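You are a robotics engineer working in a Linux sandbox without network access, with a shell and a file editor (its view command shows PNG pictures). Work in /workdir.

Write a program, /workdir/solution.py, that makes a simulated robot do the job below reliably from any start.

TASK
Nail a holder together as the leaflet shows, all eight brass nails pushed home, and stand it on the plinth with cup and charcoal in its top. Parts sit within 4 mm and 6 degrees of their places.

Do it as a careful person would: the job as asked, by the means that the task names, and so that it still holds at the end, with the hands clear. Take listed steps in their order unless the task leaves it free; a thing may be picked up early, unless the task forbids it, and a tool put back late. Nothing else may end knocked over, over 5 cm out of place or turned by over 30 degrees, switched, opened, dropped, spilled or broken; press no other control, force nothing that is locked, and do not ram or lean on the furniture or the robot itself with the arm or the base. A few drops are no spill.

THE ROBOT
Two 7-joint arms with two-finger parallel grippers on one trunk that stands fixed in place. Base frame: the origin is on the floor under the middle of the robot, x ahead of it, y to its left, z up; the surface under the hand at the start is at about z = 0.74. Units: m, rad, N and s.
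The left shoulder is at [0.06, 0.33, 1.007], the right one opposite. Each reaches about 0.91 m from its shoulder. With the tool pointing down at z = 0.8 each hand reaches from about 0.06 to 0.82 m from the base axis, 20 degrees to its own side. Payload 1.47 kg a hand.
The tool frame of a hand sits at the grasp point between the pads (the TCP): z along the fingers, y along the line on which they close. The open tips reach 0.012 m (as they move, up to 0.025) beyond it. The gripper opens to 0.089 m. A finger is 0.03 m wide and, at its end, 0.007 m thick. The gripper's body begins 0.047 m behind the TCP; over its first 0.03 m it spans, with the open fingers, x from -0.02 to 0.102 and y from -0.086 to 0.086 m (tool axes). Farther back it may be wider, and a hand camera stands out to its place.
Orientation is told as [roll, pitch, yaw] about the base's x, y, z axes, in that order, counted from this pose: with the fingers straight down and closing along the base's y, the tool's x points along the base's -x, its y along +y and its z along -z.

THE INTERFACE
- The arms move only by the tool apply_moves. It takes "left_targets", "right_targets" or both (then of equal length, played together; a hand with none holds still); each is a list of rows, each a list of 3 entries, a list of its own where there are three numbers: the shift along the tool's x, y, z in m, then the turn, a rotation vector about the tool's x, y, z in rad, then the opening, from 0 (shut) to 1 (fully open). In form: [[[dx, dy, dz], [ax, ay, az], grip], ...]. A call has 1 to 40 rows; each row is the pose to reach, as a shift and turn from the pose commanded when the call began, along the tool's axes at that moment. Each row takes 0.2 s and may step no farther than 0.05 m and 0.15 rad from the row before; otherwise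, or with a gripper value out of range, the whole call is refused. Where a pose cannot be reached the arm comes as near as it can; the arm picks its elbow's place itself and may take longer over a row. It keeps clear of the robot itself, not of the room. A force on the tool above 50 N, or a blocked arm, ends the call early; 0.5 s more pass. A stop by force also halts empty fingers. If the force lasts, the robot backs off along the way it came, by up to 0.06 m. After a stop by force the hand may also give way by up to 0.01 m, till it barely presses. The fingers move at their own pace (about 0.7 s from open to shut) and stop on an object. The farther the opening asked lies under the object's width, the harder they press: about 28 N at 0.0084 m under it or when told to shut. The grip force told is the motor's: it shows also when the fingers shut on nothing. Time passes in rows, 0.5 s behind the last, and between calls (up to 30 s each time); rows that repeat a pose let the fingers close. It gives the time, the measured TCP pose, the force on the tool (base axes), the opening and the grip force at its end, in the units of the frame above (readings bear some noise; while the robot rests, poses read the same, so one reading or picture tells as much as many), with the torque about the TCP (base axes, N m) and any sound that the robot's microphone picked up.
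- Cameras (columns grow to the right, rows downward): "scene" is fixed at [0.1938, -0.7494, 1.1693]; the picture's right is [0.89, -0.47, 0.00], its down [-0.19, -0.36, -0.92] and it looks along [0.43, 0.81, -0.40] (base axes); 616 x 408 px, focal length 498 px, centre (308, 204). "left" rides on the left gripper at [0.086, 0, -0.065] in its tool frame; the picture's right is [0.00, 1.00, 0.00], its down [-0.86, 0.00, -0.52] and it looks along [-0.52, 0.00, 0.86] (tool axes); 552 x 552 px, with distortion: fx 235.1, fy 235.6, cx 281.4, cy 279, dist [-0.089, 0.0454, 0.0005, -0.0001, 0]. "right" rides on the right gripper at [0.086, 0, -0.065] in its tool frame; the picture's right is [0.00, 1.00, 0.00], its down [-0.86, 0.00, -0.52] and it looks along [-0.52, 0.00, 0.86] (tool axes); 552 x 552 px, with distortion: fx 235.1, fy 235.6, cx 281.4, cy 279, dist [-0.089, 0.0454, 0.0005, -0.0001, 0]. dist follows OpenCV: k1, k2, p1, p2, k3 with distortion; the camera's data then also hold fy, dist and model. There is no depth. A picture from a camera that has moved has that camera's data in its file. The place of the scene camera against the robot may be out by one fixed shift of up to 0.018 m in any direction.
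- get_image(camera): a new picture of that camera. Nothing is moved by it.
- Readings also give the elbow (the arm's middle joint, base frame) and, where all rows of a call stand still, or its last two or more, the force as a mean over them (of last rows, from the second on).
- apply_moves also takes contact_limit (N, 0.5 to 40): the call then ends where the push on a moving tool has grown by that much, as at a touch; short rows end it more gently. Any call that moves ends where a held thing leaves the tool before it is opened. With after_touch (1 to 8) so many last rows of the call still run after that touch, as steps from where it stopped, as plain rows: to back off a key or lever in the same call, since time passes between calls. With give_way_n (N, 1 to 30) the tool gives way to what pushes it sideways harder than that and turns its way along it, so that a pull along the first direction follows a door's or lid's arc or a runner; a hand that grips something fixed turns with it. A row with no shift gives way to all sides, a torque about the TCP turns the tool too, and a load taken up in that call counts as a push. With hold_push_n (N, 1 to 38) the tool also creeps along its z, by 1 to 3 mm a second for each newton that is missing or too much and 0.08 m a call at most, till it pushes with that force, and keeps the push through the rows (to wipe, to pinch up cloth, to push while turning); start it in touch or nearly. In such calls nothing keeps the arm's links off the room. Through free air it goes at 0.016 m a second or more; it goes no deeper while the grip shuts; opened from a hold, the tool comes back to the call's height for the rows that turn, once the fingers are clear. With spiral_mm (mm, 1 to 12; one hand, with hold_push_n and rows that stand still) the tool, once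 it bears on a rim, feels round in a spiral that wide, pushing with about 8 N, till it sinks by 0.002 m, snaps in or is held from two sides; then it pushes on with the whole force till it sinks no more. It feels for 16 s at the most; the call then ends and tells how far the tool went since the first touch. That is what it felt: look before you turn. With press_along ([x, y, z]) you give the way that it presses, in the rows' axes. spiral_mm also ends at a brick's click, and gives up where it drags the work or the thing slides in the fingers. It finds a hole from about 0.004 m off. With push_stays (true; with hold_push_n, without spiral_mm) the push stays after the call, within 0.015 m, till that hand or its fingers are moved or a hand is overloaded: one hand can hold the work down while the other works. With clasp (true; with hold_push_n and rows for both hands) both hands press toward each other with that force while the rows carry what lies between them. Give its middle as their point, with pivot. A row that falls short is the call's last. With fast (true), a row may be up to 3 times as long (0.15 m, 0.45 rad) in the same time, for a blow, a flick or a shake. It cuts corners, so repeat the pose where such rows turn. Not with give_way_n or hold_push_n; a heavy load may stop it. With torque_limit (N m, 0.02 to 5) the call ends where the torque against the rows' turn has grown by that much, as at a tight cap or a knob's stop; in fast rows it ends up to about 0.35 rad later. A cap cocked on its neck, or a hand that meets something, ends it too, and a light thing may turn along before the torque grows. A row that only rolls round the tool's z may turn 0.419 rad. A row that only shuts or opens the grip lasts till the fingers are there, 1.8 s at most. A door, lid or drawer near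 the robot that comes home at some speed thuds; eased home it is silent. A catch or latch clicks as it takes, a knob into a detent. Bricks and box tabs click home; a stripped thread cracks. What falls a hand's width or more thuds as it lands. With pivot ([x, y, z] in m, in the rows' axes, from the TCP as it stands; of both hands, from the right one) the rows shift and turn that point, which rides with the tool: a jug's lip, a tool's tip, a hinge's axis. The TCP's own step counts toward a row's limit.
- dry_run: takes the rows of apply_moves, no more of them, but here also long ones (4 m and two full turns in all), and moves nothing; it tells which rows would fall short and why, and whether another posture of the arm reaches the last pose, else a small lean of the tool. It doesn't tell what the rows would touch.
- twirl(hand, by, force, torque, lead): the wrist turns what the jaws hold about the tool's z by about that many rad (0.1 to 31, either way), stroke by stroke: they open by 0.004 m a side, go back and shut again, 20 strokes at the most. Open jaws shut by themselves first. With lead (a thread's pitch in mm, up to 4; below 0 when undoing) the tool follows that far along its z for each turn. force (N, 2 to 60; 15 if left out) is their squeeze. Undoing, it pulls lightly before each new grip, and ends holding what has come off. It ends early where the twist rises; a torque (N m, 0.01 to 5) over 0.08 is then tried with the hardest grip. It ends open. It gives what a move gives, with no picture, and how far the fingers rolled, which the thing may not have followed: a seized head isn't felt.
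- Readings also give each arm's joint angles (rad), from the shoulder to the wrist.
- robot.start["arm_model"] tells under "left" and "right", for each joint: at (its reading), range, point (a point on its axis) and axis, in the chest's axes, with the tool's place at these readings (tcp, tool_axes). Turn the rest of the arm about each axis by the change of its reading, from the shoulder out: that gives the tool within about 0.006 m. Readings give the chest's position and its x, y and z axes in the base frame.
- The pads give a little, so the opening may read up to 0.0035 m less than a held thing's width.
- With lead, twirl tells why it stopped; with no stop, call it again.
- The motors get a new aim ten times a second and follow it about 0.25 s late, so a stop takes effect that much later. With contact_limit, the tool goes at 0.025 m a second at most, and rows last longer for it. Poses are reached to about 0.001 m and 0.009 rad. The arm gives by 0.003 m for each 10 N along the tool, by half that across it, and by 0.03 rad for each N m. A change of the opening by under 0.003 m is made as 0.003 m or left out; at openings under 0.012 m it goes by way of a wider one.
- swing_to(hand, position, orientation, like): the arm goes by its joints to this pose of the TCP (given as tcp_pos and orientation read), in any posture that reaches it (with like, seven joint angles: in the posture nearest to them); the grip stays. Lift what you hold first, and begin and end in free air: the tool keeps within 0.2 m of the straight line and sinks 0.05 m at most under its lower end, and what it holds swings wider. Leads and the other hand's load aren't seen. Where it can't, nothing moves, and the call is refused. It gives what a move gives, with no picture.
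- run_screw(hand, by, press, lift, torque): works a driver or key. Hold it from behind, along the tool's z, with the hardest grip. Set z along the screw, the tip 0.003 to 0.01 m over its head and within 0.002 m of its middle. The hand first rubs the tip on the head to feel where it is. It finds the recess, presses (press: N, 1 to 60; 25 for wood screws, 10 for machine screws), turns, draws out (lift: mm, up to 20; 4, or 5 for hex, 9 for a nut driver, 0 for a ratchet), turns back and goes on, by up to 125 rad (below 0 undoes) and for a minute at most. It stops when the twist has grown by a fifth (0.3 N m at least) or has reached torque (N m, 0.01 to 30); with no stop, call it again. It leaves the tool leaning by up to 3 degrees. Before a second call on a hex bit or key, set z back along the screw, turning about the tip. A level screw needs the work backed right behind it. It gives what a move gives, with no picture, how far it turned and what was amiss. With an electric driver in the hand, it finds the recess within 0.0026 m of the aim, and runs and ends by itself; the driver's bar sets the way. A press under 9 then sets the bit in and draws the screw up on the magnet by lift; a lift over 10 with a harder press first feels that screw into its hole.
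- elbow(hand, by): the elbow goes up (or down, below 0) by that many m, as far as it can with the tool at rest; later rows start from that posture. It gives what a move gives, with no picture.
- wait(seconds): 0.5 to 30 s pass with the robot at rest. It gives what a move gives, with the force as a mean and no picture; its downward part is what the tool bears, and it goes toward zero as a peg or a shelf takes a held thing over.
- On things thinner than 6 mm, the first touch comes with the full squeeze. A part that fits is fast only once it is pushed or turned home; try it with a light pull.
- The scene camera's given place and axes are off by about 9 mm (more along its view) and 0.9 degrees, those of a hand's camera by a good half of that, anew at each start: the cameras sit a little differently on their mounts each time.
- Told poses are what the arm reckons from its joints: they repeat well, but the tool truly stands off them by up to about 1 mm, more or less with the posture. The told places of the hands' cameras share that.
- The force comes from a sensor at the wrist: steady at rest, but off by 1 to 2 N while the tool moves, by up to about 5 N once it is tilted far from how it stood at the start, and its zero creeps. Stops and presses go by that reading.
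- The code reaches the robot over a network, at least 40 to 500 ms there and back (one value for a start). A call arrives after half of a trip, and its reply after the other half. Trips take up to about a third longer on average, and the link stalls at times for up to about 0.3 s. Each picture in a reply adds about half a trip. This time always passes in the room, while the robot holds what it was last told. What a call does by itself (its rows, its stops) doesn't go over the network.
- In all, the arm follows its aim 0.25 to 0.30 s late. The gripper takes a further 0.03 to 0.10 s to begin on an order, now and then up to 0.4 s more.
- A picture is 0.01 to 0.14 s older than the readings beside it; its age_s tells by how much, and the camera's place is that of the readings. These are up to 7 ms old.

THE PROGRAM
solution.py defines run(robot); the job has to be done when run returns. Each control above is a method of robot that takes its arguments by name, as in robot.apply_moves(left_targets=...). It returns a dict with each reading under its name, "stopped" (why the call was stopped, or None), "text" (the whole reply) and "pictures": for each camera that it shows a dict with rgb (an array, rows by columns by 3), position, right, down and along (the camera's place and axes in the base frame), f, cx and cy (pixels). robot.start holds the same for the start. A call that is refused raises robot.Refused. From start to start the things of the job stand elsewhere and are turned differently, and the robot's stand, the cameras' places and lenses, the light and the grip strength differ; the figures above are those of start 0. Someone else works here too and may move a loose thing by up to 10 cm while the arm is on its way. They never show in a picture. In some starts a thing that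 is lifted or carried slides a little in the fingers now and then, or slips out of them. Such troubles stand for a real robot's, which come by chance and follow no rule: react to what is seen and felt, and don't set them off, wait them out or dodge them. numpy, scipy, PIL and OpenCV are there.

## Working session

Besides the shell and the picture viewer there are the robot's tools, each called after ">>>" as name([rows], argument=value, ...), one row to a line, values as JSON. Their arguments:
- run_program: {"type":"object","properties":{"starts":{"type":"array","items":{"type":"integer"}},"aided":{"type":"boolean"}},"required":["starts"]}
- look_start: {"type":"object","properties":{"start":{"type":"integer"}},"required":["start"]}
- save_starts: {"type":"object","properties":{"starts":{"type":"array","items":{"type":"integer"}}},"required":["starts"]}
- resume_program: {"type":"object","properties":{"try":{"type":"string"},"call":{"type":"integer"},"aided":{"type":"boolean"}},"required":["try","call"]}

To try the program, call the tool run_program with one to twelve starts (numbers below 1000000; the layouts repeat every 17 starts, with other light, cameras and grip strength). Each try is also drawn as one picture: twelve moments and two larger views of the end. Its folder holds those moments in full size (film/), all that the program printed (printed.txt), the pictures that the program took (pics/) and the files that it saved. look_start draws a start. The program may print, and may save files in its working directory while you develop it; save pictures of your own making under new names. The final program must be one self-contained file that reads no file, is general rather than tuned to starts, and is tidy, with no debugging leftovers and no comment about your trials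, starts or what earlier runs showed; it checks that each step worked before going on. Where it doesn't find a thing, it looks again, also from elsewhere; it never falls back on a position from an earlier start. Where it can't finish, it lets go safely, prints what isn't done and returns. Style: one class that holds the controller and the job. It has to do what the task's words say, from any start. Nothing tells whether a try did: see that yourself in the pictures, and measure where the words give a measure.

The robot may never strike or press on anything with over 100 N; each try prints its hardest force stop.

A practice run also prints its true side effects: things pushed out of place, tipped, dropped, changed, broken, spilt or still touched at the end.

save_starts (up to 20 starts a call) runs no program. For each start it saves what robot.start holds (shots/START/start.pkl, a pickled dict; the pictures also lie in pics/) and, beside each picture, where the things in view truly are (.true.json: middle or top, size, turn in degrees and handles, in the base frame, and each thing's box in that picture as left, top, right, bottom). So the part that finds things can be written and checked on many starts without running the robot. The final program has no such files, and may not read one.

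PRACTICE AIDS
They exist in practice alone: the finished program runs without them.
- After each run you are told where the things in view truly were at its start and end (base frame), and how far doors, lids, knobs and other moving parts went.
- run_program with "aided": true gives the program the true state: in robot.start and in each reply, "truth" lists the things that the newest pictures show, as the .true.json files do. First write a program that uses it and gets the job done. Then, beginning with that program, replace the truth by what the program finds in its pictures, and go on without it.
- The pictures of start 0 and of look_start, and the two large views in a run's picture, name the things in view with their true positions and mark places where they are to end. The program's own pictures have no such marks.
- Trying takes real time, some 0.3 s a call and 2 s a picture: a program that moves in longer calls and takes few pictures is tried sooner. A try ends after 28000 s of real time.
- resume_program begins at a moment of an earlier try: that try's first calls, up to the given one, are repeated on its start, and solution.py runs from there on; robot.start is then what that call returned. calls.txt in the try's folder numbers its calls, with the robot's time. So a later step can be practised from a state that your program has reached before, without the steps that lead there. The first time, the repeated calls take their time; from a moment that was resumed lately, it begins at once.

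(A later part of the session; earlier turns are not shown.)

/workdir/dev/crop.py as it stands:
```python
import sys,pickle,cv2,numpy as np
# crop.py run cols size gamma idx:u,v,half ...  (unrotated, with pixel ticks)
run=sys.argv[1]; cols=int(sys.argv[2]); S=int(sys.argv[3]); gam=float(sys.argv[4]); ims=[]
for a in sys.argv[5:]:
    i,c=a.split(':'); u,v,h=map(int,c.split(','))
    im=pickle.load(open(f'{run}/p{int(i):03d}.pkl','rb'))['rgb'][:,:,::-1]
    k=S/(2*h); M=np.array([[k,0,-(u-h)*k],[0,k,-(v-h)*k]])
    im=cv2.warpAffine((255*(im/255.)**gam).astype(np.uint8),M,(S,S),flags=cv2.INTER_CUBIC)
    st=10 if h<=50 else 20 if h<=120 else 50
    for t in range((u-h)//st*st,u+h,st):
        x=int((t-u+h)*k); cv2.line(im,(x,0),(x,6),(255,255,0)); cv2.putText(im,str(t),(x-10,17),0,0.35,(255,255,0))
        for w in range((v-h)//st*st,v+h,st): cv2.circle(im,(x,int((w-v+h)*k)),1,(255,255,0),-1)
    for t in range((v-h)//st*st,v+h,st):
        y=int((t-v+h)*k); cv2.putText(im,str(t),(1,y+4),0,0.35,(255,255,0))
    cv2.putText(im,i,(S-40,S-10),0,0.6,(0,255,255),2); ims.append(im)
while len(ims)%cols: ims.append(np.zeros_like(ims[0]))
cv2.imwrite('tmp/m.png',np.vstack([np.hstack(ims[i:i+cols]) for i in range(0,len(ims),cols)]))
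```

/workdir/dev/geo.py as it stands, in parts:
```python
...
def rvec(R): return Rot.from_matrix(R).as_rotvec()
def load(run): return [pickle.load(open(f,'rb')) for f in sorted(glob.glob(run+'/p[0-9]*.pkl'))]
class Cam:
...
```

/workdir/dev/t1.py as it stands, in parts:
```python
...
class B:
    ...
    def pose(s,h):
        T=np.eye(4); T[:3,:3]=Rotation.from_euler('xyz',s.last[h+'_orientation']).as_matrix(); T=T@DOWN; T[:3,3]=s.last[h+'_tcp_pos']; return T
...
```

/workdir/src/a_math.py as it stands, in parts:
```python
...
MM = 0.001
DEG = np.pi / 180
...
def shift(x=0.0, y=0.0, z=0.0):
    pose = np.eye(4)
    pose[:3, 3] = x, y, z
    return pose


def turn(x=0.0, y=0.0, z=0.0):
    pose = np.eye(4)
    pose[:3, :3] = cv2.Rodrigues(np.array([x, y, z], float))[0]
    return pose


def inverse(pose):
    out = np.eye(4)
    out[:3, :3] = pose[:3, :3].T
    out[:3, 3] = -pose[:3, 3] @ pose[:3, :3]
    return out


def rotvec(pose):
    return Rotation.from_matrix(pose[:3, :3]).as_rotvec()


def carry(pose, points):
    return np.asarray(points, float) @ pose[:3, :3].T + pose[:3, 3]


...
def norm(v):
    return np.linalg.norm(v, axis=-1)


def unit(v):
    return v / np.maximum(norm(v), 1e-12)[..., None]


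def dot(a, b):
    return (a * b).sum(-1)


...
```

```bash
cd /workdir; cat runs/004_start0/printed.txt | cut -c1-330 | sed 's/  */ /g'
```

```text
/workdir/runs/004_start0 ['.link', 'solution.py', 'printed.txt', 'pics']
swing left err [ 0.6 0.1 -0.4] [ 0. 4. -0.] fk [0. 0.1 0.1] F [0.1, -0.1, 0.2] w 0.0887 0.2 None q [ 0.45 0.15 -0.18 1.91 0.03 1.09 0.26] dt 4.2
 dq [ 0.06 0.01 -0.07 -0.01 0.01 0.01 -0.01]
move left err [-0.6 -0.4 -0. ] [-0. 2. 0.] fk [ 0.8 0.6 -0.2] F [-0.1, -0.1, -0.1] w 0.0887 0.0 None q [ 0.45 0.15 -0.18 1.87 0.03 1.12 0.26] dt 1.0
move left err [ 0.2 0.5 -0.2] [-0. 2. 0.] fk [0.6 0.3 0.1] F [0.1, -0.3, 0.1] w 0.0887 0.1 None q [ 0.46 0.16 -0.18 1.88 0.03 1.11 0.27] dt 1.1
move left err [ 0.1 -0.8 -0. ] [-2. 2. -2.] fk [ 0.2 -0.6 0.1] F [0.2, -0.3, 0.8] w 0.0887 0.0 None q [ 0.41 0.23 -0.2 1.85 0.05 1.07 0.19] dt 1.0
move left err [-0.9 0.2 -0.5] [ 0. 0. -2.] fk [ 0.5 0.2 -0.1] F [0.0, -0.2, 0.0] w 0.0887 0.1 None q [ 0.47 0.08 -0.16 2. 0.01 1.07 0.31] dt 1.3
move left err [ 0. 0.3 -0.1] [-0. 2. 0.] fk [-0.1 -0.4 0.1] F [0.1, 0.0, 0.1] w 0.0887 0.1 None q [ 0.47 0.08 -0.16 2. 0.02 1.07 0.3 ] dt 1.0
move left err [ 0. 0.3 -0.1] [-0. 2. 0.] fk [-0.1 -0.4 0.1] F [0.1, -0.1, 0.1] w 0.0887 0.1 None q [ 0.47 0.08 -0.16 2. 0.02 1.07 0.3 ] dt 1.0
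move left err [0.2 0.5 0.3] [-0. 2. 0.] fk [ 0.1 -0.3 0.2] F [0.2, -0.2, 0.1] w 0.0887 0.0 None q [ 0.47 0.04 -0.16 2.12 0.01 0.98 0.31] dt 1.5
move left err [ 0.1 -0.1 0.2] [-0. 2. 0.] fk [ 0.6 -0.2 0.5] F [0.1, -0.2, 0.0] w 0.0887 0.0 None q [ 0.46 0.12 -0.16 1.96 0.02 1.06 0.29] dt 1.5
move left err [-0. -0.1 0.1] [-0. 2. 0.] fk [ 0.4 -0.1 -0.2] F [0.1, -0.2, 0.0] w 0.0887 0.0 None q [ 0.41 0.16 -0.19 1.9 0.04 1.08 0.21] dt 1.4
move left err [ 0.1 -0.3 0.1] [ 0. 2. -2.] fk [-0. -0.9 -0.3] F [0.0, 0.1, 0.0] w 0.0887 0.0 None q [ 0.44 0.24 -0.16 1.77 0.04 1.13 0.26] dt 1.5
move left err [-0.3 0.3 0.2] [ 0. 0. -2.] fk [ 0.5 -0.5 -0. ] F [0.1, 0.0, 0.1] w 0.0887 0.1 None q [ 0.44 0.15 -0.17 1.91 0.03 1.08 0.26] dt 1.0
move left err [-0.2 0.2 -0.1] [-0. 2. 0.] fk [ 0.4 -0.4 -0.1] F [0.1, -0.2, -0.1] w 0.0887 0.1 None q [ 0.44 0.15 -0.17 1.91 0.03 1.08 0.26] dt 1.1
move left err [-0.5 0.2 -0.1] [-0. 2. 0.] fk [ 0.5 -0.5 0.9] F [0.1, 0.0, 0.0] w 0.0887 0.0 None q [ 0.44 0.15 -0.17 1.91 0.03 1.08 0.26] dt 1.0
move left err [ 0.3 -0.2 -0.2] [-0. 2. 0.] fk [-0.2 0.5 -0.9] F [0.1, -0.1, -0.1] w 0.0887 0.0 None q [ 0.43 0.15 -0.17 1.91 0.03 1.09 0.26] dt 1.1
move left err [-0. -0.1 -0.1] [-0. 2. 0.] fk [-0.1 0.4 0. ] F [0.1, 0.0, 0.0] w 0.0887 0.1 None q [ 0.43 0.15 -0.17 1.91 0.03 1.09 0.26] dt 1.0
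move left err [-0.3 -0.1 -0.1] [-0. 2. 0.] fk [-0.1 0.4 0. ] F [0.1, 0.0, -0.1] w 0.0887 0.0 None q [ 0.43 0.15 -0.17 1.91 0.03 1.09 0.26] dt 1.1
move left err [ 0.2 -0.6 0. ] [-0. 2. 0.] fk [-0. -0.5 0. ] F [-0.1, 0.0, 0.1] w 0.0887 0.1 None q [ 0.43 0.16 -0.16 1.9 0.03 1.09 0.26] dt 1.1
move left err [ 0.2 -0.6 0. ] [-0. 2. 0.] fk [-0. -0.5 0. ] F [-0.1, 0.0, 0.0] w 0.0887 0.1 None q [ 0.43 0.16 -0.16 1.9 0.03 1.09 0.26] dt 1.0
move left err [-0.1 0.8 0. ] [-0. 2. 0.] fk [-0.4 -0.8 -1.1] F [0.0, -0.2, 0.1] w 0.0887 0.2 None q [ 0.43 0.15 -0.17 1.91 0.03 1.09 0.26] dt 1.1
move left err [0.2 0.3 0. ] [-0. 2. 0.] fk [-0.4 -0.6 -1.1] F [0.0, 0.0, 0.0] w 0.0887 0.1 None q [ 0.43 0.15 -0.17 1.91 0.03 1.09 0.26] dt 1.0
move left err [ 0.5 -0. 0. ] [-0. 2. 0.] fk [-0.4 -0.6 -1.1] F [0.0, -0.1, 0.1] w 0.0887 0.1 None q [ 0.43 0.15 -0.17 1.91 0.03 1.09 0.26] dt 1.0
move left err [-0.1 0.1 0. ] [-0. 2. 0.] fk [ 0.3 -0.6 -0.2] F [0.0, -0.1, 0.0] w 0.0887 0.0 None q [ 0.43 0.15 -0.17 1.91 0.03 1.08 0.26] dt 1.1
move left err [ 0.2 -0.2 -0.2] [-0. 2. 0.] fk [ 0.3 -0.6 0. ] F [0.1, 0.0, 0.0] w 0.0887 0.0 None q [ 0.43 0.15 -0.17 1.91 0.03 1.08 0.26] dt 1.0
real 15.963298797607422
swing right err [ 0. -0.1 -0.2] [-0. -2. -2.] fk [ 0.5 -0.5 0.4] F [0.1, -0.1, 0.0] w 0.0887 0.1 None q [ 0.31 -0.31 0.24 2.44 1.07 0.84 1.44] dt 3.0
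 dq [ 0.01 -0. -0. 0. -0. -0.01 0. ]
move right err [-0.1 -0. -0.3] [-0. -2. -2.] fk [ 0.1 -0.9 -0.4] F [0.1, 0.4, 0.0] w 0.0 23.1 None q [ 0.31 -0.31 0.24 2.45 1.07 0.84 1.44] dt 1.7
[[-0. -1. 0. 0.38]
 [-0.71 0. 0.71 0. ]
 [-0.71 0. -0.71 1. ]
 [ 0. 0. 0. 1. ]] [[ 1. -0. -0. 0.38]
 [-0. -0.71 -0.71 0.05]
 [ 0. 0.71 -0.71 1.02]
 [ 0. 0. 0. 1. ]]
swing left err [-0.4 -0.3 0.4] [ 1. -2. 4.] fk [-0. -0.5 0.5] F [-0.1, 0.0, 0.2] w 0.0887 0.1 None q [ 0.48 -0.54 -0.19 2.42 0.74 1.1 0. ] dt 1.8
 dq [-0.03 -0. 0.03 0. 0.01 0. -0. ]
move left err [ 0.2 -0.1 0. ] [ 1. 2. -0.] fk [ 0.1 -0.2 -0. ] F [0.2, 0.1, 0.5] w 0.0157 0.1 None q [ 0.53 -0.46 -0.14 2.47 0.83 0.96 -0.04] dt 3.1
every row is in reach
move left err [-0.8 -0.2 -0.2] [2. 2. 0.] fk [-0.4 -0.4 -0.7] F [0.0, -0.1, 0.3] w 0.0157 0.0 None q [ 0.57 -0.41 -0.11 2.49 0.89 0.88 -0.07] dt 3.1
ht_finger_force: 21.9
right_joint angles: [0.311, -0.311, 0.244, 2.447, 1.073, 0.838, 1.438]
right_elbow: [0.0168, -0.3302, 1.302]
left joints allow a turn about the tool's z of: [4.363, -3.142]
chest position: [0.0001, -0.0002, 1.0069]
chest axes: [[1.0, 0.0, 0.0], [0.0, 1.0, 0.0], [0.0, 0.0, 1.0]]
move left err [-0.4 0.1 0.6] [-2. -5. 2.] fk [ 0. -0.2 -0.3] F [0.0, -0.1, 0.5] w 0.0887 0.0 None q [ 0.46 -0.56 -0.22 2.4 0.71 1.15 0.01] dt 2.8
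swing right err [0.4 0.1 0. ] [ 2. -4. 5.] fk [0.2 0.2 0.1] F [0.3, 0.5, -0.3] w 0.0 22.9 None q [ 0.39 -0.08 0.24 2.33 0.02 0.88 0.61] dt 2.2
 dq [-0.06 -0. 0.06 0. 0.01 -0.01 -0.01]
swing left err [ 0.2 -0.4 -0.2] [ 2. 2. -1.] fk [ 0.6 0.5 -0.2] F [-0.1, -0.5, 0.5] w 0.0887 0.0 None q [ 0.29 -0.26 -0.09 2.45 1.18 1.1 1.1 ] dt 2.2
 dq [ 0.01 0. -0.01 -0. -0. -0. 0. ]
swing right err [-0.1 0. -0.4] [2. 2. 3.] fk [-0.4 -0.5 -0.1] F [0.2, 0.3, -0.1] w 0.0 22.6 None q [ 0.52 -0.07 0.12 2.33 0.01 0.89 2.19] dt 3.3
 dq [-0.1 -0. 0.09 0. 0.01 -0. -0.01]
move right err [-0.1 0. -0.2] [2. 2. 5.] fk [-0.4 -0.5 -0.3] F [0.2, 0.1, 0.2] w 0.018 0.1 None q [ 0.52 -0.07 0.12 2.33 0.01 0.89 2.19] dt 1.7
move right err [-0.1 0. -0.2] [2. 2. 0.] fk [-0.9 0.2 -0.3] F [0.4, 0.3, 0.3] w 0.0448 0.0 None q [ 0.52 -0.07 0.12 2.33 0.01 0.89 2.19] dt 2.3
move right err [-0.1 0. -0.2] [2. 2. 0.] fk [-0.9 0.2 -0.3] F [0.2, 0.1, -0.1] w 0.0887 0.1 None q [ 0.52 -0.07 0.12 2.33 0.01 0.89 2.19] dt 2.3
swing right err [0.4 1. 0. ] [-2. 2. 2.] fk [-0. -0.3 -0.2] F [0.3, 0.2, -0.1] w 0.0887 0.0 None q [ 0.21 -0.46 -0.1 2.38 -0.05 1.22 1.7 ] dt 3.3
 dq [ 0.03 0. -0.02 -0. -0.01 0. 0.01]
real 43.06640148162842
swing left err [ 0.4 0.1 -0.5] [ 2. -0. -0.] fk [ 0.3 -0.3 0.2] F [0.0, -0.1, -0.1] w 0.0887 0.0 None q [ 0.23 -0.04 0.08 2. 0. 1.19 1.88] dt 2.3
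 dq [-0.12 0. 0.12 -0. 0. -0. -0. ]
swing left err [-0.2 -0.5 0.3] [ 5. -1. -3.] fk [ 0.2 0.1 -0.2] F [0.0, 0.1, -0.1] w 0.0887 0.2 None q [ 1.39 0.95 -1.51 1.84 0.97 1.36 2.6 ] dt 2.8
 dq [ 0. 0.03 -0.02 -0.01 0.03 0.02 -0.01]
swing left err [ 0.6 -0.2 0.8] [-2. -2. -0.] fk [ 0.3 0.4 -0.5] F [-0.2, 0.1, -0.3] w 0.0887 0.1 None q [ 0.53 0.27 -0.3 1.91 0.1 0.97 1.76] dt 2.8
 dq [-0.01 0. 0.01 -0. -0. 0. 0. ]
swing left err [-0.1 0. 0.1] [ 3. -2. 2.] fk [ 0. -0.4 0.1] F [0.0, -0.1, 0.1] w 0.0887 0.1 None q [ 0.36 0.26 -0.11 1.92 0.03 0.97 0.24] dt 3.2
 dq [ 0.05 0. -0.05 -0. 0.01 0. -0.01]
swing left err [0.2 0.2 0.1] [ 2. -4. -2.] fk [-0.2 0.2 -0.9] F [0.0, 0.1, 0.0] w 0.0887 0.0 None q [ 0.19 0.26 0.08 1.92 -0.03 0.96 -1.3 ] dt 3.2
 dq [-0.03 -0. 0.03 0. -0.01 -0.01 0.01]
swing left err [-0.4 -0.5 0.3] [ 3. -1. -0.] fk [ 0.3 0.5 -0.2] F [0.0, 0.1, -0.2] w 0.0887 0.0 None q [ 0.16 0.26 0.11 1.92 -0.04 0.97 -2.51] dt 2.8
 dq [-0.07 -0. 0.08 0. -0.03 -0. 0.02]
swing left err [0.3 0.8 0.2] [ 3. -1. 2.] fk [-0.3 -0.7 -0.2] F [0.0, 0.1, -0.1] w 0.0887 0.1 None q [ 0.48 0.44 0.04 1.65 -0.02 1.05 -2.27] dt 2.6
 dq [-0. -0. 0.01 0. -0.01 -0. 0. ]
swing left err [-0.1 0.2 0.4] [-2. 2. 2.] fk [ 0.7 0.7 -0.2] F [-0.3, 0.0, -0.2] w 0.0887 0.0 None q [ 0.56 0.44 -0.07 1.65 0.04 1.05 -1.08] dt 3.6
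 dq [ 0.01 0. -0.01 -0. 0.01 0. -0. ]
swing left err [-0.2 0.3 0.1] [ 3. -1. 3.] fk [ 0.3 -0.9 -0. ] F [0.0, 0.1, -0.1] w 0.0887 0.1 None q [ 0.58 0.44 -0.08 1.65 0.04 1.05 0.49] dt 3.2
 dq [ 0. 0. -0. -0. -0. 0. 0.]
swing left err [-0.3 0. 0.3] [-2. 2. -0.] fk [-0. -1.2 -0.2] F [-0.1, 0.1, 0.0] w 0.0887 0.2 None q [ 0.59 0.44 -0.1 1.65 0.05 1.05 2.05] dt 3.3
 dq [ 0. 0. -0. -0. 0.01 0. -0. ]
swing left err [ 0. -0.3 -0.1] [-2. 0. 2.] fk [ 0.1 -0.1 -0.5] F [-0.3, 0.1, -0.1] w 0.0887 0.0 None q [-0.03 0.54 0.67 1.64 -0.36 1.1 -2.57] dt 6.6
 dq [-0. 0. 0. -0. -0. 0. 0.]
real 68.8664903640747
```

```bash
cd /workdir && python3 dev/crop.py runs/004_start0 3 600 0.6 5:281,360,110 6:281,360,110 7:308,150,150 8:281,270,190 9:281,270,190 14:281,270,190
```

```text
(no output)
```

View /workdir/tmp/m.png

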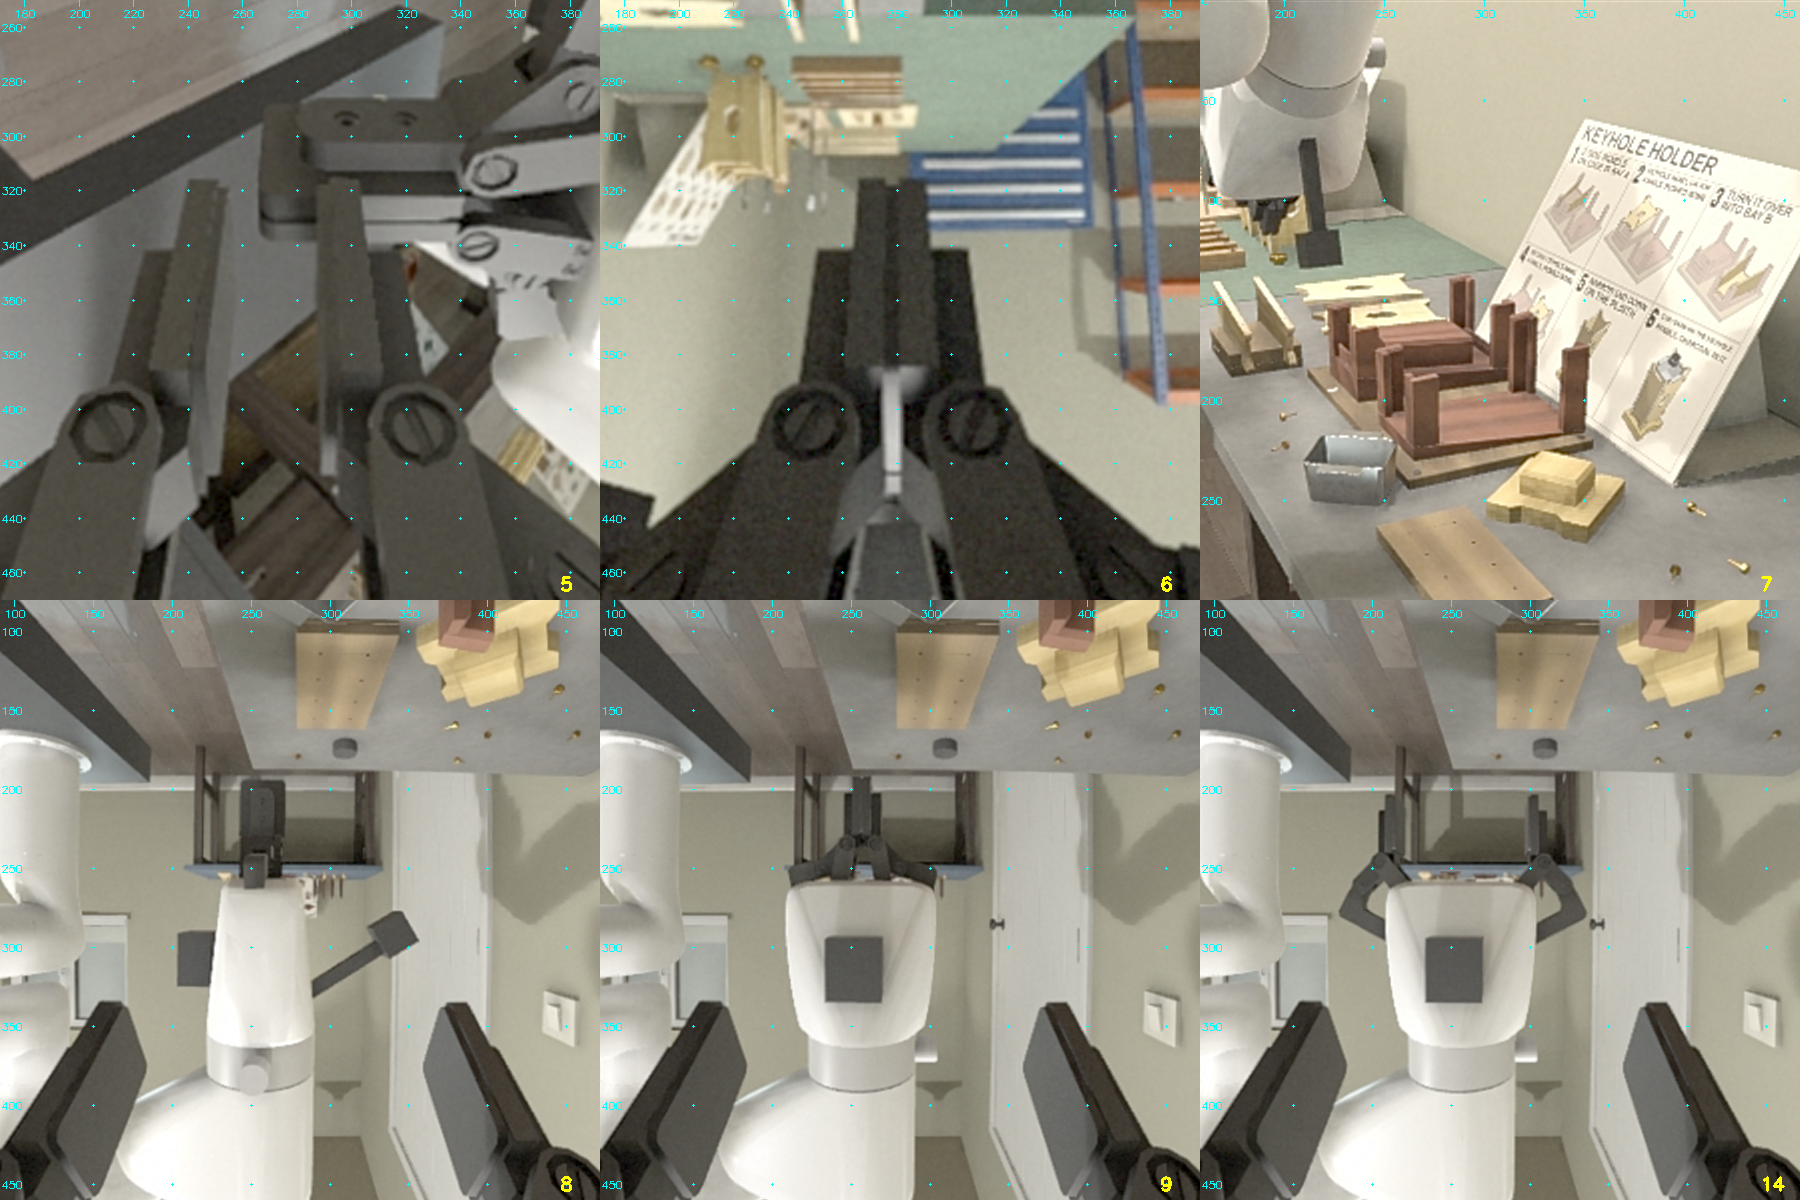

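```bash
cd /workdir && cat > src/b_shape.py <<'E'


# Shapes: corners, edges with the normals of their two faces, and convex solids as rows of planes.

def convex(corners):
    corners = np.array(corners, float) * MM
    hull = ConvexHull(corners)
    edges, faces = [], []
    for i, neighbours in enumerate(hull.neighbors):
        for k, j in enumerate(neighbours):
            if j > i and hull.equations[i, :3] @ hull.equations[j, :3] < 0.96:
                edges.append(np.delete(hull.simplices[i], k))
                faces.append(hull.equations[[i, j], :3])
    return SimpleNamespace(corners=corners, edges=np.array(edges), faces=np.array(faces),
                           solids=[np.unique(hull.equations.round(5), axis=0)])


def box(x, y, z):
    return convex(list(itertools.product(x, y, z)))


def ring(outline, face):
    """The edges of a closed outline that runs anticlockwise round its material; face is 1 on top, -1 below."""
    corners = np.array(outline, float) * MM
    index = np.arange(len(corners))
    outward = unit(np.cross(np.roll(corners, -1, 0) - corners, [0, 0, 1]))
    return SimpleNamespace(corners=corners, edges=np.c_[index, np.roll(index, -1)], solids=[],
                           faces=np.stack([outward, np.tile([0.0, 0.0, face], (len(index), 1))], 1))


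def filling(shape):
    """The same body without edges."""
    return SimpleNamespace(corners=shape.corners, edges=shape.edges[:0], faces=shape.faces[:0], solids=shape.solids)


def union(*shapes):
    first = np.cumsum([0] + [len(s.corners) for s in shapes])
    return SimpleNamespace(corners=np.vstack([s.corners for s in shapes]),
                           edges=np.vstack([s.edges + n for s, n in zip(shapes, first)]),
                           faces=np.vstack([s.faces for s in shapes]), solids=sum((s.solids for s in shapes), []))


def solids_at(shape, pose):
    back = inverse(pose)
    return [planes @ back for planes in shape.solids]


def moved(shape, pose):
    return SimpleNamespace(corners=carry(pose, shape.corners), edges=shape.edges,
                           faces=shape.faces @ pose[:3, :3].T, solids=solids_at(shape, pose))


def edge_samples(shape, spacing=3 * MM):
    """Points along the edges, with the edges' directions and faces."""
    start, end = shape.corners[shape.edges[:, 0]], shape.corners[shape.edges[:, 1]]
    counts = np.round(norm(end - start) / spacing - 0.3).astype(int)
    edge = np.repeat(np.arange(len(counts)), counts)
    part = np.concatenate([(np.arange(n) + 0.7) / (n + 0.4) for n in counts])[:, None]
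    return SimpleNamespace(points=start[edge] * (1 - part) + end[edge] * part, along=unit(end - start)[edge],
                           faces=shape.faces[edge], edge=edge, part=part)


def hidden(eye, points, solids):
    """Which points have a solid between themselves and the eye."""
    out = np.zeros(len(points), bool)
    rays = points - eye
    for planes in solids:
        height, rate = planes[:, :3] @ eye + planes[:, 3] + 0.3 * MM, rays @ planes[:, :3].T
        crossing = -height / np.where(abs(rate) < 1e-12, 1e-12, rate)
        out |= np.where(rate <= -1e-12, crossing, 0).max(1) < np.where(rate > -1e-12, crossing, 1).min(1)
    return out


def gap_to(points, solids):
    """A lower bound of each point's distance from the solids."""
    out = np.full(points.shape[:-1], np.inf)
    for planes in solids:
        out = np.minimum(out, (points @ planes[:, :3].T + planes[:, 3]).max(-1))
    return out


def tip_reach(width):
    """How far the finger tips stand beyond the TCP at an opening."""
    return np.sqrt(0.055 ** 2 - (width / 2 - 0.0085) ** 2) - 0.0298


def hand_shape(width, margin=0.0):
    """Fingers, knuckles and body of a hand, in its tool frame."""
    half, tip, m = width / 2 / MM, tip_reach(width) / MM, margin / MM
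    parts = [convex([(x * a, y * b, z) for x, y, z in ((25 + m, 52 + m, m - 46), (37 + m, 52 + m, -150))
                     for a in (-1, 1) for b in (-1, 1)])]
    for side in (-1, 1):
        parts.append(box((-16 - m, 16 + m), (side * (half - m), side * (half + 7 + m)), (tip - 55, tip + m)))
        parts.append(box((-9 - m, 9 + m), (side * half, side * (half + 14 + m)), (tip - 55, tip - 11 + m)))
        parts.append(convex([(x, side * y, z) for x in (-17 - m, 17 + m) for y, z in (
            (half - m, tip - 42 + m), (half + 19 + m, tip - 42 + m), (half * 0.8 + 52 + m, tip - 64 - half / 3 + m),
            (half * 0.8 + 52 + m, -85), (10, -85))]))
    return union(*parts)
E
cat > src/d_view.py <<'E'


# Pictures. A view holds a picture, its lens, the tool's pose and the camera's pose.

def project(view, points, camera=None):
    camera = view.camera if camera is None else camera
    local = (points - camera[:3, 3]) @ camera[:3, :3]
    depth = np.maximum(local[..., 2], 1e-4)
    x, y = np.clip(local[..., 0] / depth, -3, 3), np.clip(local[..., 1] / depth, -3, 3)
    k1, k2, p1, p2, k3 = view.dist
    r = np.minimum(x * x + y * y, view.widest)
    gain = 1 + r * (k1 + r * (k2 + r * k3))
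    bent = np.stack([x * gain + 2 * p1 * x * y + p2 * (r + 2 * x * x), y * gain + p1 * (r + 2 * y * y) + 2 * p2 * x * y], -1)
    return bent * view.focal + view.centre


def sample(image, pixels):
    flat = pixels.reshape(len(pixels), -1, 2).astype(np.float32)
    return cv2.remap(image, flat, None, cv2.INTER_LINEAR).reshape(pixels.shape[:-1] + image.shape[2:])


def free_of_hand(view, margin):
    """The pixels that the hand itself doesn't cover."""
    free = np.zeros(view.rgb.shape[:2], np.float32)
    free[4:-4, 4:-4] = 1
    grid = np.stack(np.meshgrid(np.arange(0, free.shape[1], 4), np.arange(0, free.shape[0], 4)), -1) + 1.5
    eye = view.camera[:3, 3]
    covered = hidden(eye, eye + 0.3 * rays_of(view, grid), solids_at(hand_shape(view.width, margin), view.tool))
    covered = cv2.resize(covered.reshape(grid.shape[:2]).astype(np.float32), free.shape[::-1])
    return free * (covered < 0.3)


def rays_of(view, pixels):
    lens = np.array([[view.focal[0], 0, view.centre[0]], [0, view.focal[1], view.centre[1]], [0, 0, 1]])
    flat = cv2.undistortPointsIter(np.reshape(pixels, (-1, 1, 2)).astype(float), lens, view.dist, None, None, (3, 20, 1e-4))
    return unit(np.c_[flat[:, 0], np.ones(len(flat))] @ view.camera[:3, :3].T)


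def in_sight(view, points, solids=()):
    if not len(points):
        return np.zeros(0, bool)
    seen = sample(view.free, project(view, points)) > 0.99
    seen[seen] = ~hidden(view.camera[:3, 3], points[seen], solids)
    return seen


def visible_edges(view, samples, pose, solids):
    points = carry(pose, samples.points)
    facing = dot(samples.faces @ pose[:3, :3].T, unit(view.camera[:3, 3] - points)[:, None])
    index = np.flatnonzero(facing.max(1) > 0.12)
    return index[in_sight(view, points[index], solids)]


def find_edges(view, points, along, reach):
    """For points on model edges: the nearby picture edge, the direction across it, and its strength from 0 to 1."""
    pixels = project(view, points)
    tangent = unit(project(view, points + along * MM) - pixels)
    across = tangent[:, ::-1] * [1, -1]
    steps = np.arange(-reach - 1, reach + 1.1, 0.5)
    line = pixels[:, None] + steps[:, None] * across[:, None]
    profile = sum(sample(view.tone, line + k * tangent[:, None]) for k in (-1.5, -0.5, 0.5, 1.5)) / 4
    slope = norm(profile[:, 2:] - profile[:, :-2])
    before, here, after, steps = slope[:, :-2], slope[:, 1:-1], slope[:, 2:], steps[2:-2]
    merit = np.sqrt(here) * (here >= before) * (here > after) * np.exp(-(steps / reach) ** 2)
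    rows, best = np.arange(len(pixels)), merit.argmax(1)
    before, here, after = before[rows, best], here[rows, best], after[rows, best]
    offset = steps[best] + np.clip(0.25 * (after - before) / np.maximum(2 * here - before - after, 1e-6), -0.25, 0.25)
    strength = np.clip((here - 0.015) / 0.06, 0, 1) * (merit[rows, best] > 0)
    return pixels + offset[:, None] * across, across, strength


def solve(misfit, weights, spread, tolerance, start):
    """Robust least squares for small changes that are expected within their spread."""
    change = start.copy()
    base = misfit(change)
    slopes = np.stack([(misfit(change + step) - base) / 1e-5 for step in 1e-5 * np.eye(len(change))], 1)
    prior = np.diag(1 / np.square(spread))
    for _ in range(6):
        trust = weights / (1 + ((base + slopes @ (change - start)) / tolerance) ** 2) ** 2
        change = start - np.linalg.solve(slopes.T @ (slopes * trust[:, None]) + prior, slopes.T @ (base * trust) + prior @ start)
    return change


def nudge(change):
    return shift(*change[:3]) @ turn(*change[3:6])


def make_view(picture, told_mount, mount, width, margin):
    told = np.eye(4)
    told[:3, :3] = Rotation.from_matrix(np.transpose([picture["right"], picture["down"], picture["along"]])).as_matrix()
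    told[:3, 3] = picture["position"]
    rgb = np.asarray(picture["rgb"], np.float32)
    view = SimpleNamespace(rgb=rgb, tone=cv2.GaussianBlur(np.sqrt(rgb + 8) / 5, (0, 0), 0.6), width=width,
                           tool=told @ inverse(told_mount), dist=np.array(picture.get("dist", np.zeros(5)), float),
                           focal=np.array([picture["f"], picture.get("fy", picture["f"])]),
                           centre=np.array([picture["cx"], picture["cy"]]) - 0.5)
    view.widest = 1.3 * np.sum((view.centre / view.focal) ** 2)
    view.camera = view.tool @ mount
    view.free = free_of_hand(view, margin)
    return view


MOUNT = shift(0.0868, 0.0007, -0.0643) @ turn(y=-31.1 * DEG) @ turn(z=90 * DEG)
E
cat > dev/lib.py <<'E'
import glob,pickle,sys,time,os
for f in sorted(glob.glob('/workdir/src/[a-z]_*.py')): pass
exec(''.join(open(f).read() for f in sorted(glob.glob('/workdir/src/[a-z]_*.py'))))
np.set_printoptions(suppress=True,linewidth=200)
def load(run): return [pickle.load(open(f,'rb')) for f in sorted(glob.glob(run+'/p[0-9]*.pkl'))]
def overlay(view,items,S=600,pad=15,gamma=0.7,others=(),window=None,spacing=2*MM):
    uv=[]; sol=sum((solids_at(s,p) for s,p in items),[])+list(others)
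    for s,p in items:
        sm=edge_samples(s,spacing); i=visible_edges(view,sm,p,sol); uv.append(project(view,carry(p,sm.points[i])))
    uv=np.vstack(uv) if uv else np.zeros((0,2))
    if window is not None: c=np.array(window[:2]); h=window[2]
    elif len(uv): c=(uv.min(0)+uv.max(0))/2; h=(uv.max(0)-uv.min(0)).max()/2+pad
    else: c=np.array([276,276]); h=276
    k=S/(2*h); im=cv2.warpAffine((255*(view.rgb[:,:,::-1]/255.)**gamma).astype(np.uint8),np.array([[k,0,-(c[0]-h)*k],[0,k,-(c[1]-h)*k]]),(S,S),flags=cv2.INTER_CUBIC)
    for q in (uv-c+h)*k: cv2.circle(im,(int(q[0]*8),int(q[1]*8)),7,(255,255,0),-1,cv2.LINE_AA,3)
    return im
def sheet(ims,cols,name='tmp/m.png',labels=None):
    ims=[np.ascontiguousarray(i) for i in ims]
    if labels is not None:
        for i,l in zip(ims,labels): cv2.putText(i,str(l),(4,16),0,0.5,(0,255,255),1,cv2.LINE_AA)
    H=max(i.shape[0] for i in ims); W=max(i.shape[1] for i in ims)
    ims=[cv2.copyMakeBorder(i,0,H-i.shape[0],0,W-i.shape[1],0) for i in ims]
    while len(ims)%cols: ims.append(np.zeros_like(ims[0]))
    cv2.imwrite('/workdir/'+name,np.vstack([np.hstack(ims[i:i+cols]) for i in range(0,len(ims),cols)]))
def shapefit(make,par,pose,views,spread,mount=None,reaches=(5,4,3,2,2,1.5,1.5),perview=False,others=(),pspread=3.0):
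    names=list(par); p0=np.array([par[n] for n in names],float); n=len(names)
    base=make(**par); sm=edge_samples(base,2*MM); E=base.edges[sm.edge]
    sp=np.r_[spread,[pspread*MM]*n,[0.005]*3+[0.01]*3 if mount is not None else [1e-7]*6,([0.0003]*3+[0.001]*3)*len(views) if perview else []]
    x=np.zeros(len(sp)); cams=[v.camera.copy() for v in views]; cache={}
    def shp(x):
        key=x[6:6+n].tobytes()
        if key not in cache: cache[key]=make(**dict(zip(names,p0+x[6:6+n]/MM)))
        return cache[key]
    def pts(x):
        C=shp(x).corners; return carry(pose@nudge(x),C[E[:,0]]*(1-sm.part)+C[E[:,1]]*sm.part)
    def cam(x,k): return cams[k]@nudge(x[6+n:12+n])@(nudge(x[12+n+6*k:]) if perview else np.eye(4))
    for reach in reaches:
        P=pts(x); T=pose@nudge(x); obs=[]; sm.points=carry(inverse(T),P)
        for k,v in enumerate(views):
            v.camera=cam(x,k); i=visible_edges(v,sm,T,solids_at(shp(x),T)+list(others))
            if len(i): obs.append((k,i)+find_edges(v,P[i],sm.along[i]@T[:3,:3].T,reach))
        def mis(x):
            P=pts(x); return np.concatenate([dot(project(views[k],P[i],cam(x,k))-f,a) for k,i,f,a,w in obs])
        w=np.concatenate([o[4] for o in obs]); x=solve(mis,w,sp,reach*0.6,x); r=mis(x)
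    print('n',len(r),'score',(w*np.exp(-r*r)).mean().round(3),'med',np.median(abs(r[w>0.5])).round(3))
    for k,v in enumerate(views): v.camera=cam(x,k)
    out={k:round(float(v),2) for k,v in zip(names,p0+x[6:6+n]/MM)}; T=pose@nudge(x)
    print(out,(T[:3,3]/MM).round(1),(rotvec(T)/DEG).round(2)); 
    if mount is not None: print('mount',(x[6+n:12+n]*1000).round(2))
    return out,T
E
cat > dev/fitjig.py <<'E'
from lib import *
cal=np.load('runs/003_start0/cal_left.npy')
a=load('runs/003_start0'); b=load('runs/004_start0')
V=[make_view(p,MOUNT,MOUNT@nudge(cal),0.0887,2*MM) for p in a[:22]+b[16:]]
def jig(hw=41.8,tap=8.5,th=10,top=97,slope=5.9,fa=33.5,fb=20.5,ch=2.5,cz=2.5,L=87.5,li=79.5,ls=63.3,en=27,ef=40.5,bx0=-105,bx1=85,by=146,bz=12,cx=49,cw=33.2,ct=66,cch=2.5,ccz=2.5,bi=77,bo=82,bh=12,bi2=77,bo2=82):
    W=lambda x:hw+x*tap/100; Z=lambda x:top+x*slope/100
    parts=[box((bx0,bx1),(-by,by),(0,bz))]
    for y0,f in ((75,fa),(-75,fb)):
        F=lambda x:f-x*slope/100
        parts.append(convex([(x,y0+s*(W(x)+th),z) for x in (-L,L) for s in (-1,1) for z in (bz,F(x))]))
        for s in (-1,1):
            for e,yi in ((-1,en),(1,ef)):
                parts.append(convex([(x,y0+s*(W(x)+dy),z) for x in (e*ls,e*L) for dy,z in ((0,F(x)),(th,F(x)),(th,Z(x)),(ch,Z(x)),(0,Z(x)-cz))]))
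                parts.append(convex([(e*x,y0+s*y,z) for y in (yi,W(e*li)) for x,z in ((li,F(e*li)),(L,F(e*L)),(L,Z(e*L)),(li+ch,Z(e*(li+ch))),(li,Z(e*li)-cz))]))
    F=lambda x:fa-x*slope/100
    parts.append(convex([(x,75+s*(cw+x*tap/100-dy),z-x*slope/100) for x in (-cx,cx) for s in (-1,1) for dy,z in ((0,fa),(0,ct-ccz),(cch,ct))]))
    for xs in ((-bi,-bo),(bi2,bo2)): parts.append(convex([(x,75+s*W(x),F(x)+z) for x in xs for s in (-1,1) for z in (0,bh)]))
    return union(*parts)
import inspect
par={k:v.default for k,v in inspect.signature(jig).parameters.items()}
sel=[V[i] for i in (0,2,4,5,6,7,8,9,10,11,12,13,14,15,16,18,19,20)]+V[22:]
t=time.time()
par,T=shapefit(jig,par,shift(0.583,0.1195,0.74),sel,[.01,.01,.003,.002,.002,.03],mount=1,reaches=(4,3,2,2))
par,T=shapefit(jig,par,T,sel,[.01,.01,.003,.002,.002,.03],mount=1,perview=True,reaches=(2,1.5,1.5)); print(time.time()-t)
pickle.dump([v.camera for v in V],open('tmp/cams.pkl','wb'))
J=jig(**par)
sheet([overlay(V[23],[(J,T)],900,window=(290,260,170)),overlay(V[24],[(J,T)],900,window=(280,260,170))],2)
E
PYTHONPATH=dev python3 dev/fitjig.py
```

```text
Traceback (most recent call last):
  File "/workdir/dev/fitjig.py", line 1, in <module>
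    from lib import *
  File "/workdir/dev/lib.py", line 3, in <module>
    exec(''.join(open(f).read() for f in sorted(glob.glob('/workdir/src/[a-z]_*.py'))))
    ~~~~^^^^^^^^^^^^^^^^^^^^^^^^^^^^^^^^^^^^^^^^^^^^^^^^^^^^^^^^^^^^^^^^^^^^^^^^^^^^^^^
  File "<string>", line 4, in <module>
ModuleNotFoundError: No module named 'cv2'
```

View /workdir/tmp/m.png

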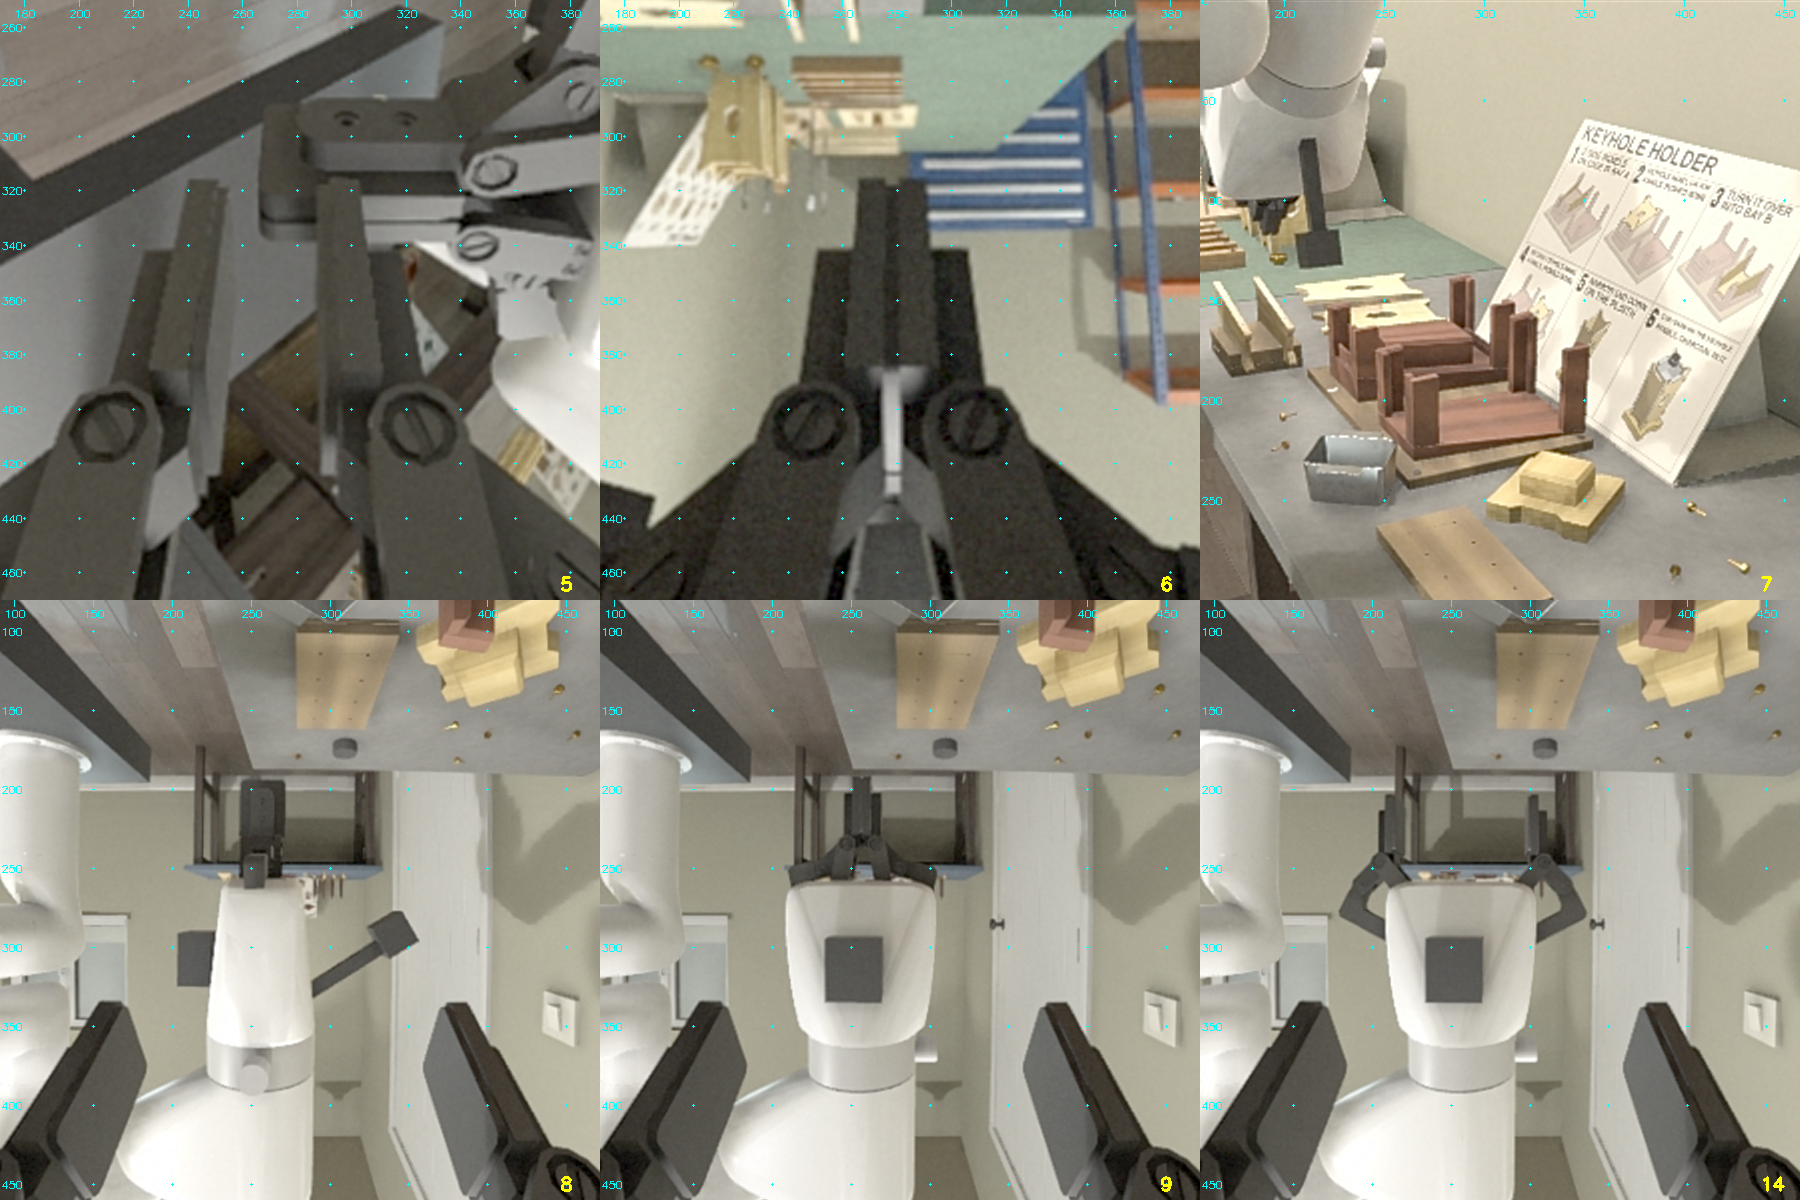

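```bash
cd /workdir && rm tmp/m.png; python3 dev/fitjig.py
```

```text
n 63852 score 0.72 med 0.367
{'hw': 42.35, 'tap': 8.21, 'th': 10.0, 'top': 96.72, 'slope': 6.13, 'fa': 33.21, 'fb': 20.83, 'ch': 2.29, 'cz': 2.92, 'L': 87.91, 'li': 80.04, 'ls': 63.51, 'en': 27.21, 'ef': 40.16, 'bx0': -106.07, 'bx1': 87.78, 'by': 149.31, 'bz': 11.38, 'cx': 48.89, 'cw': 33.29, 'ct': 64.14, 'cch': 2.81, 'ccz': 4.9, 'bi': 77.49, 'bo': 82.46, 'bh': 8.3, 'bi2': 76.21, 'bo2': 82.56} [582.7 119.  740.9] [-0.1   0.03 -0.11]
mount [-0.07 -0.39 -0.6   0.82  0.58 -0.17]
n 64275 score 0.799 med 0.228
{'hw': 42.33, 'tap': 8.21, 'th': 10.01, 'top': 96.84, 'slope': 6.21, 'fa': 33.26, 'fb': 20.84, 'ch': 2.32, 'cz': 2.92, 'L': 87.9, 'li': 80.06, 'ls': 63.55, 'en': 27.19, 'ef': 40.23, 'bx0': -106.07, 'bx1': 87.88, 'by': 149.37, 'bz': 11.48, 'cx': 48.89, 'cw': 33.25, 'ct': 64.21, 'cch': 2.86, 'ccz': 4.85, 'bi': 77.42, 'bo': 82.79, 'bh': 8.02, 'bi2': 76.35, 'bo2': 82.04} [582.7 119.2 741. ] [-0.07  0.11 -0.06]
mount [ 0.04  0.49 -0.19  1.81  0.35 -0.35]
11.929279327392578
```

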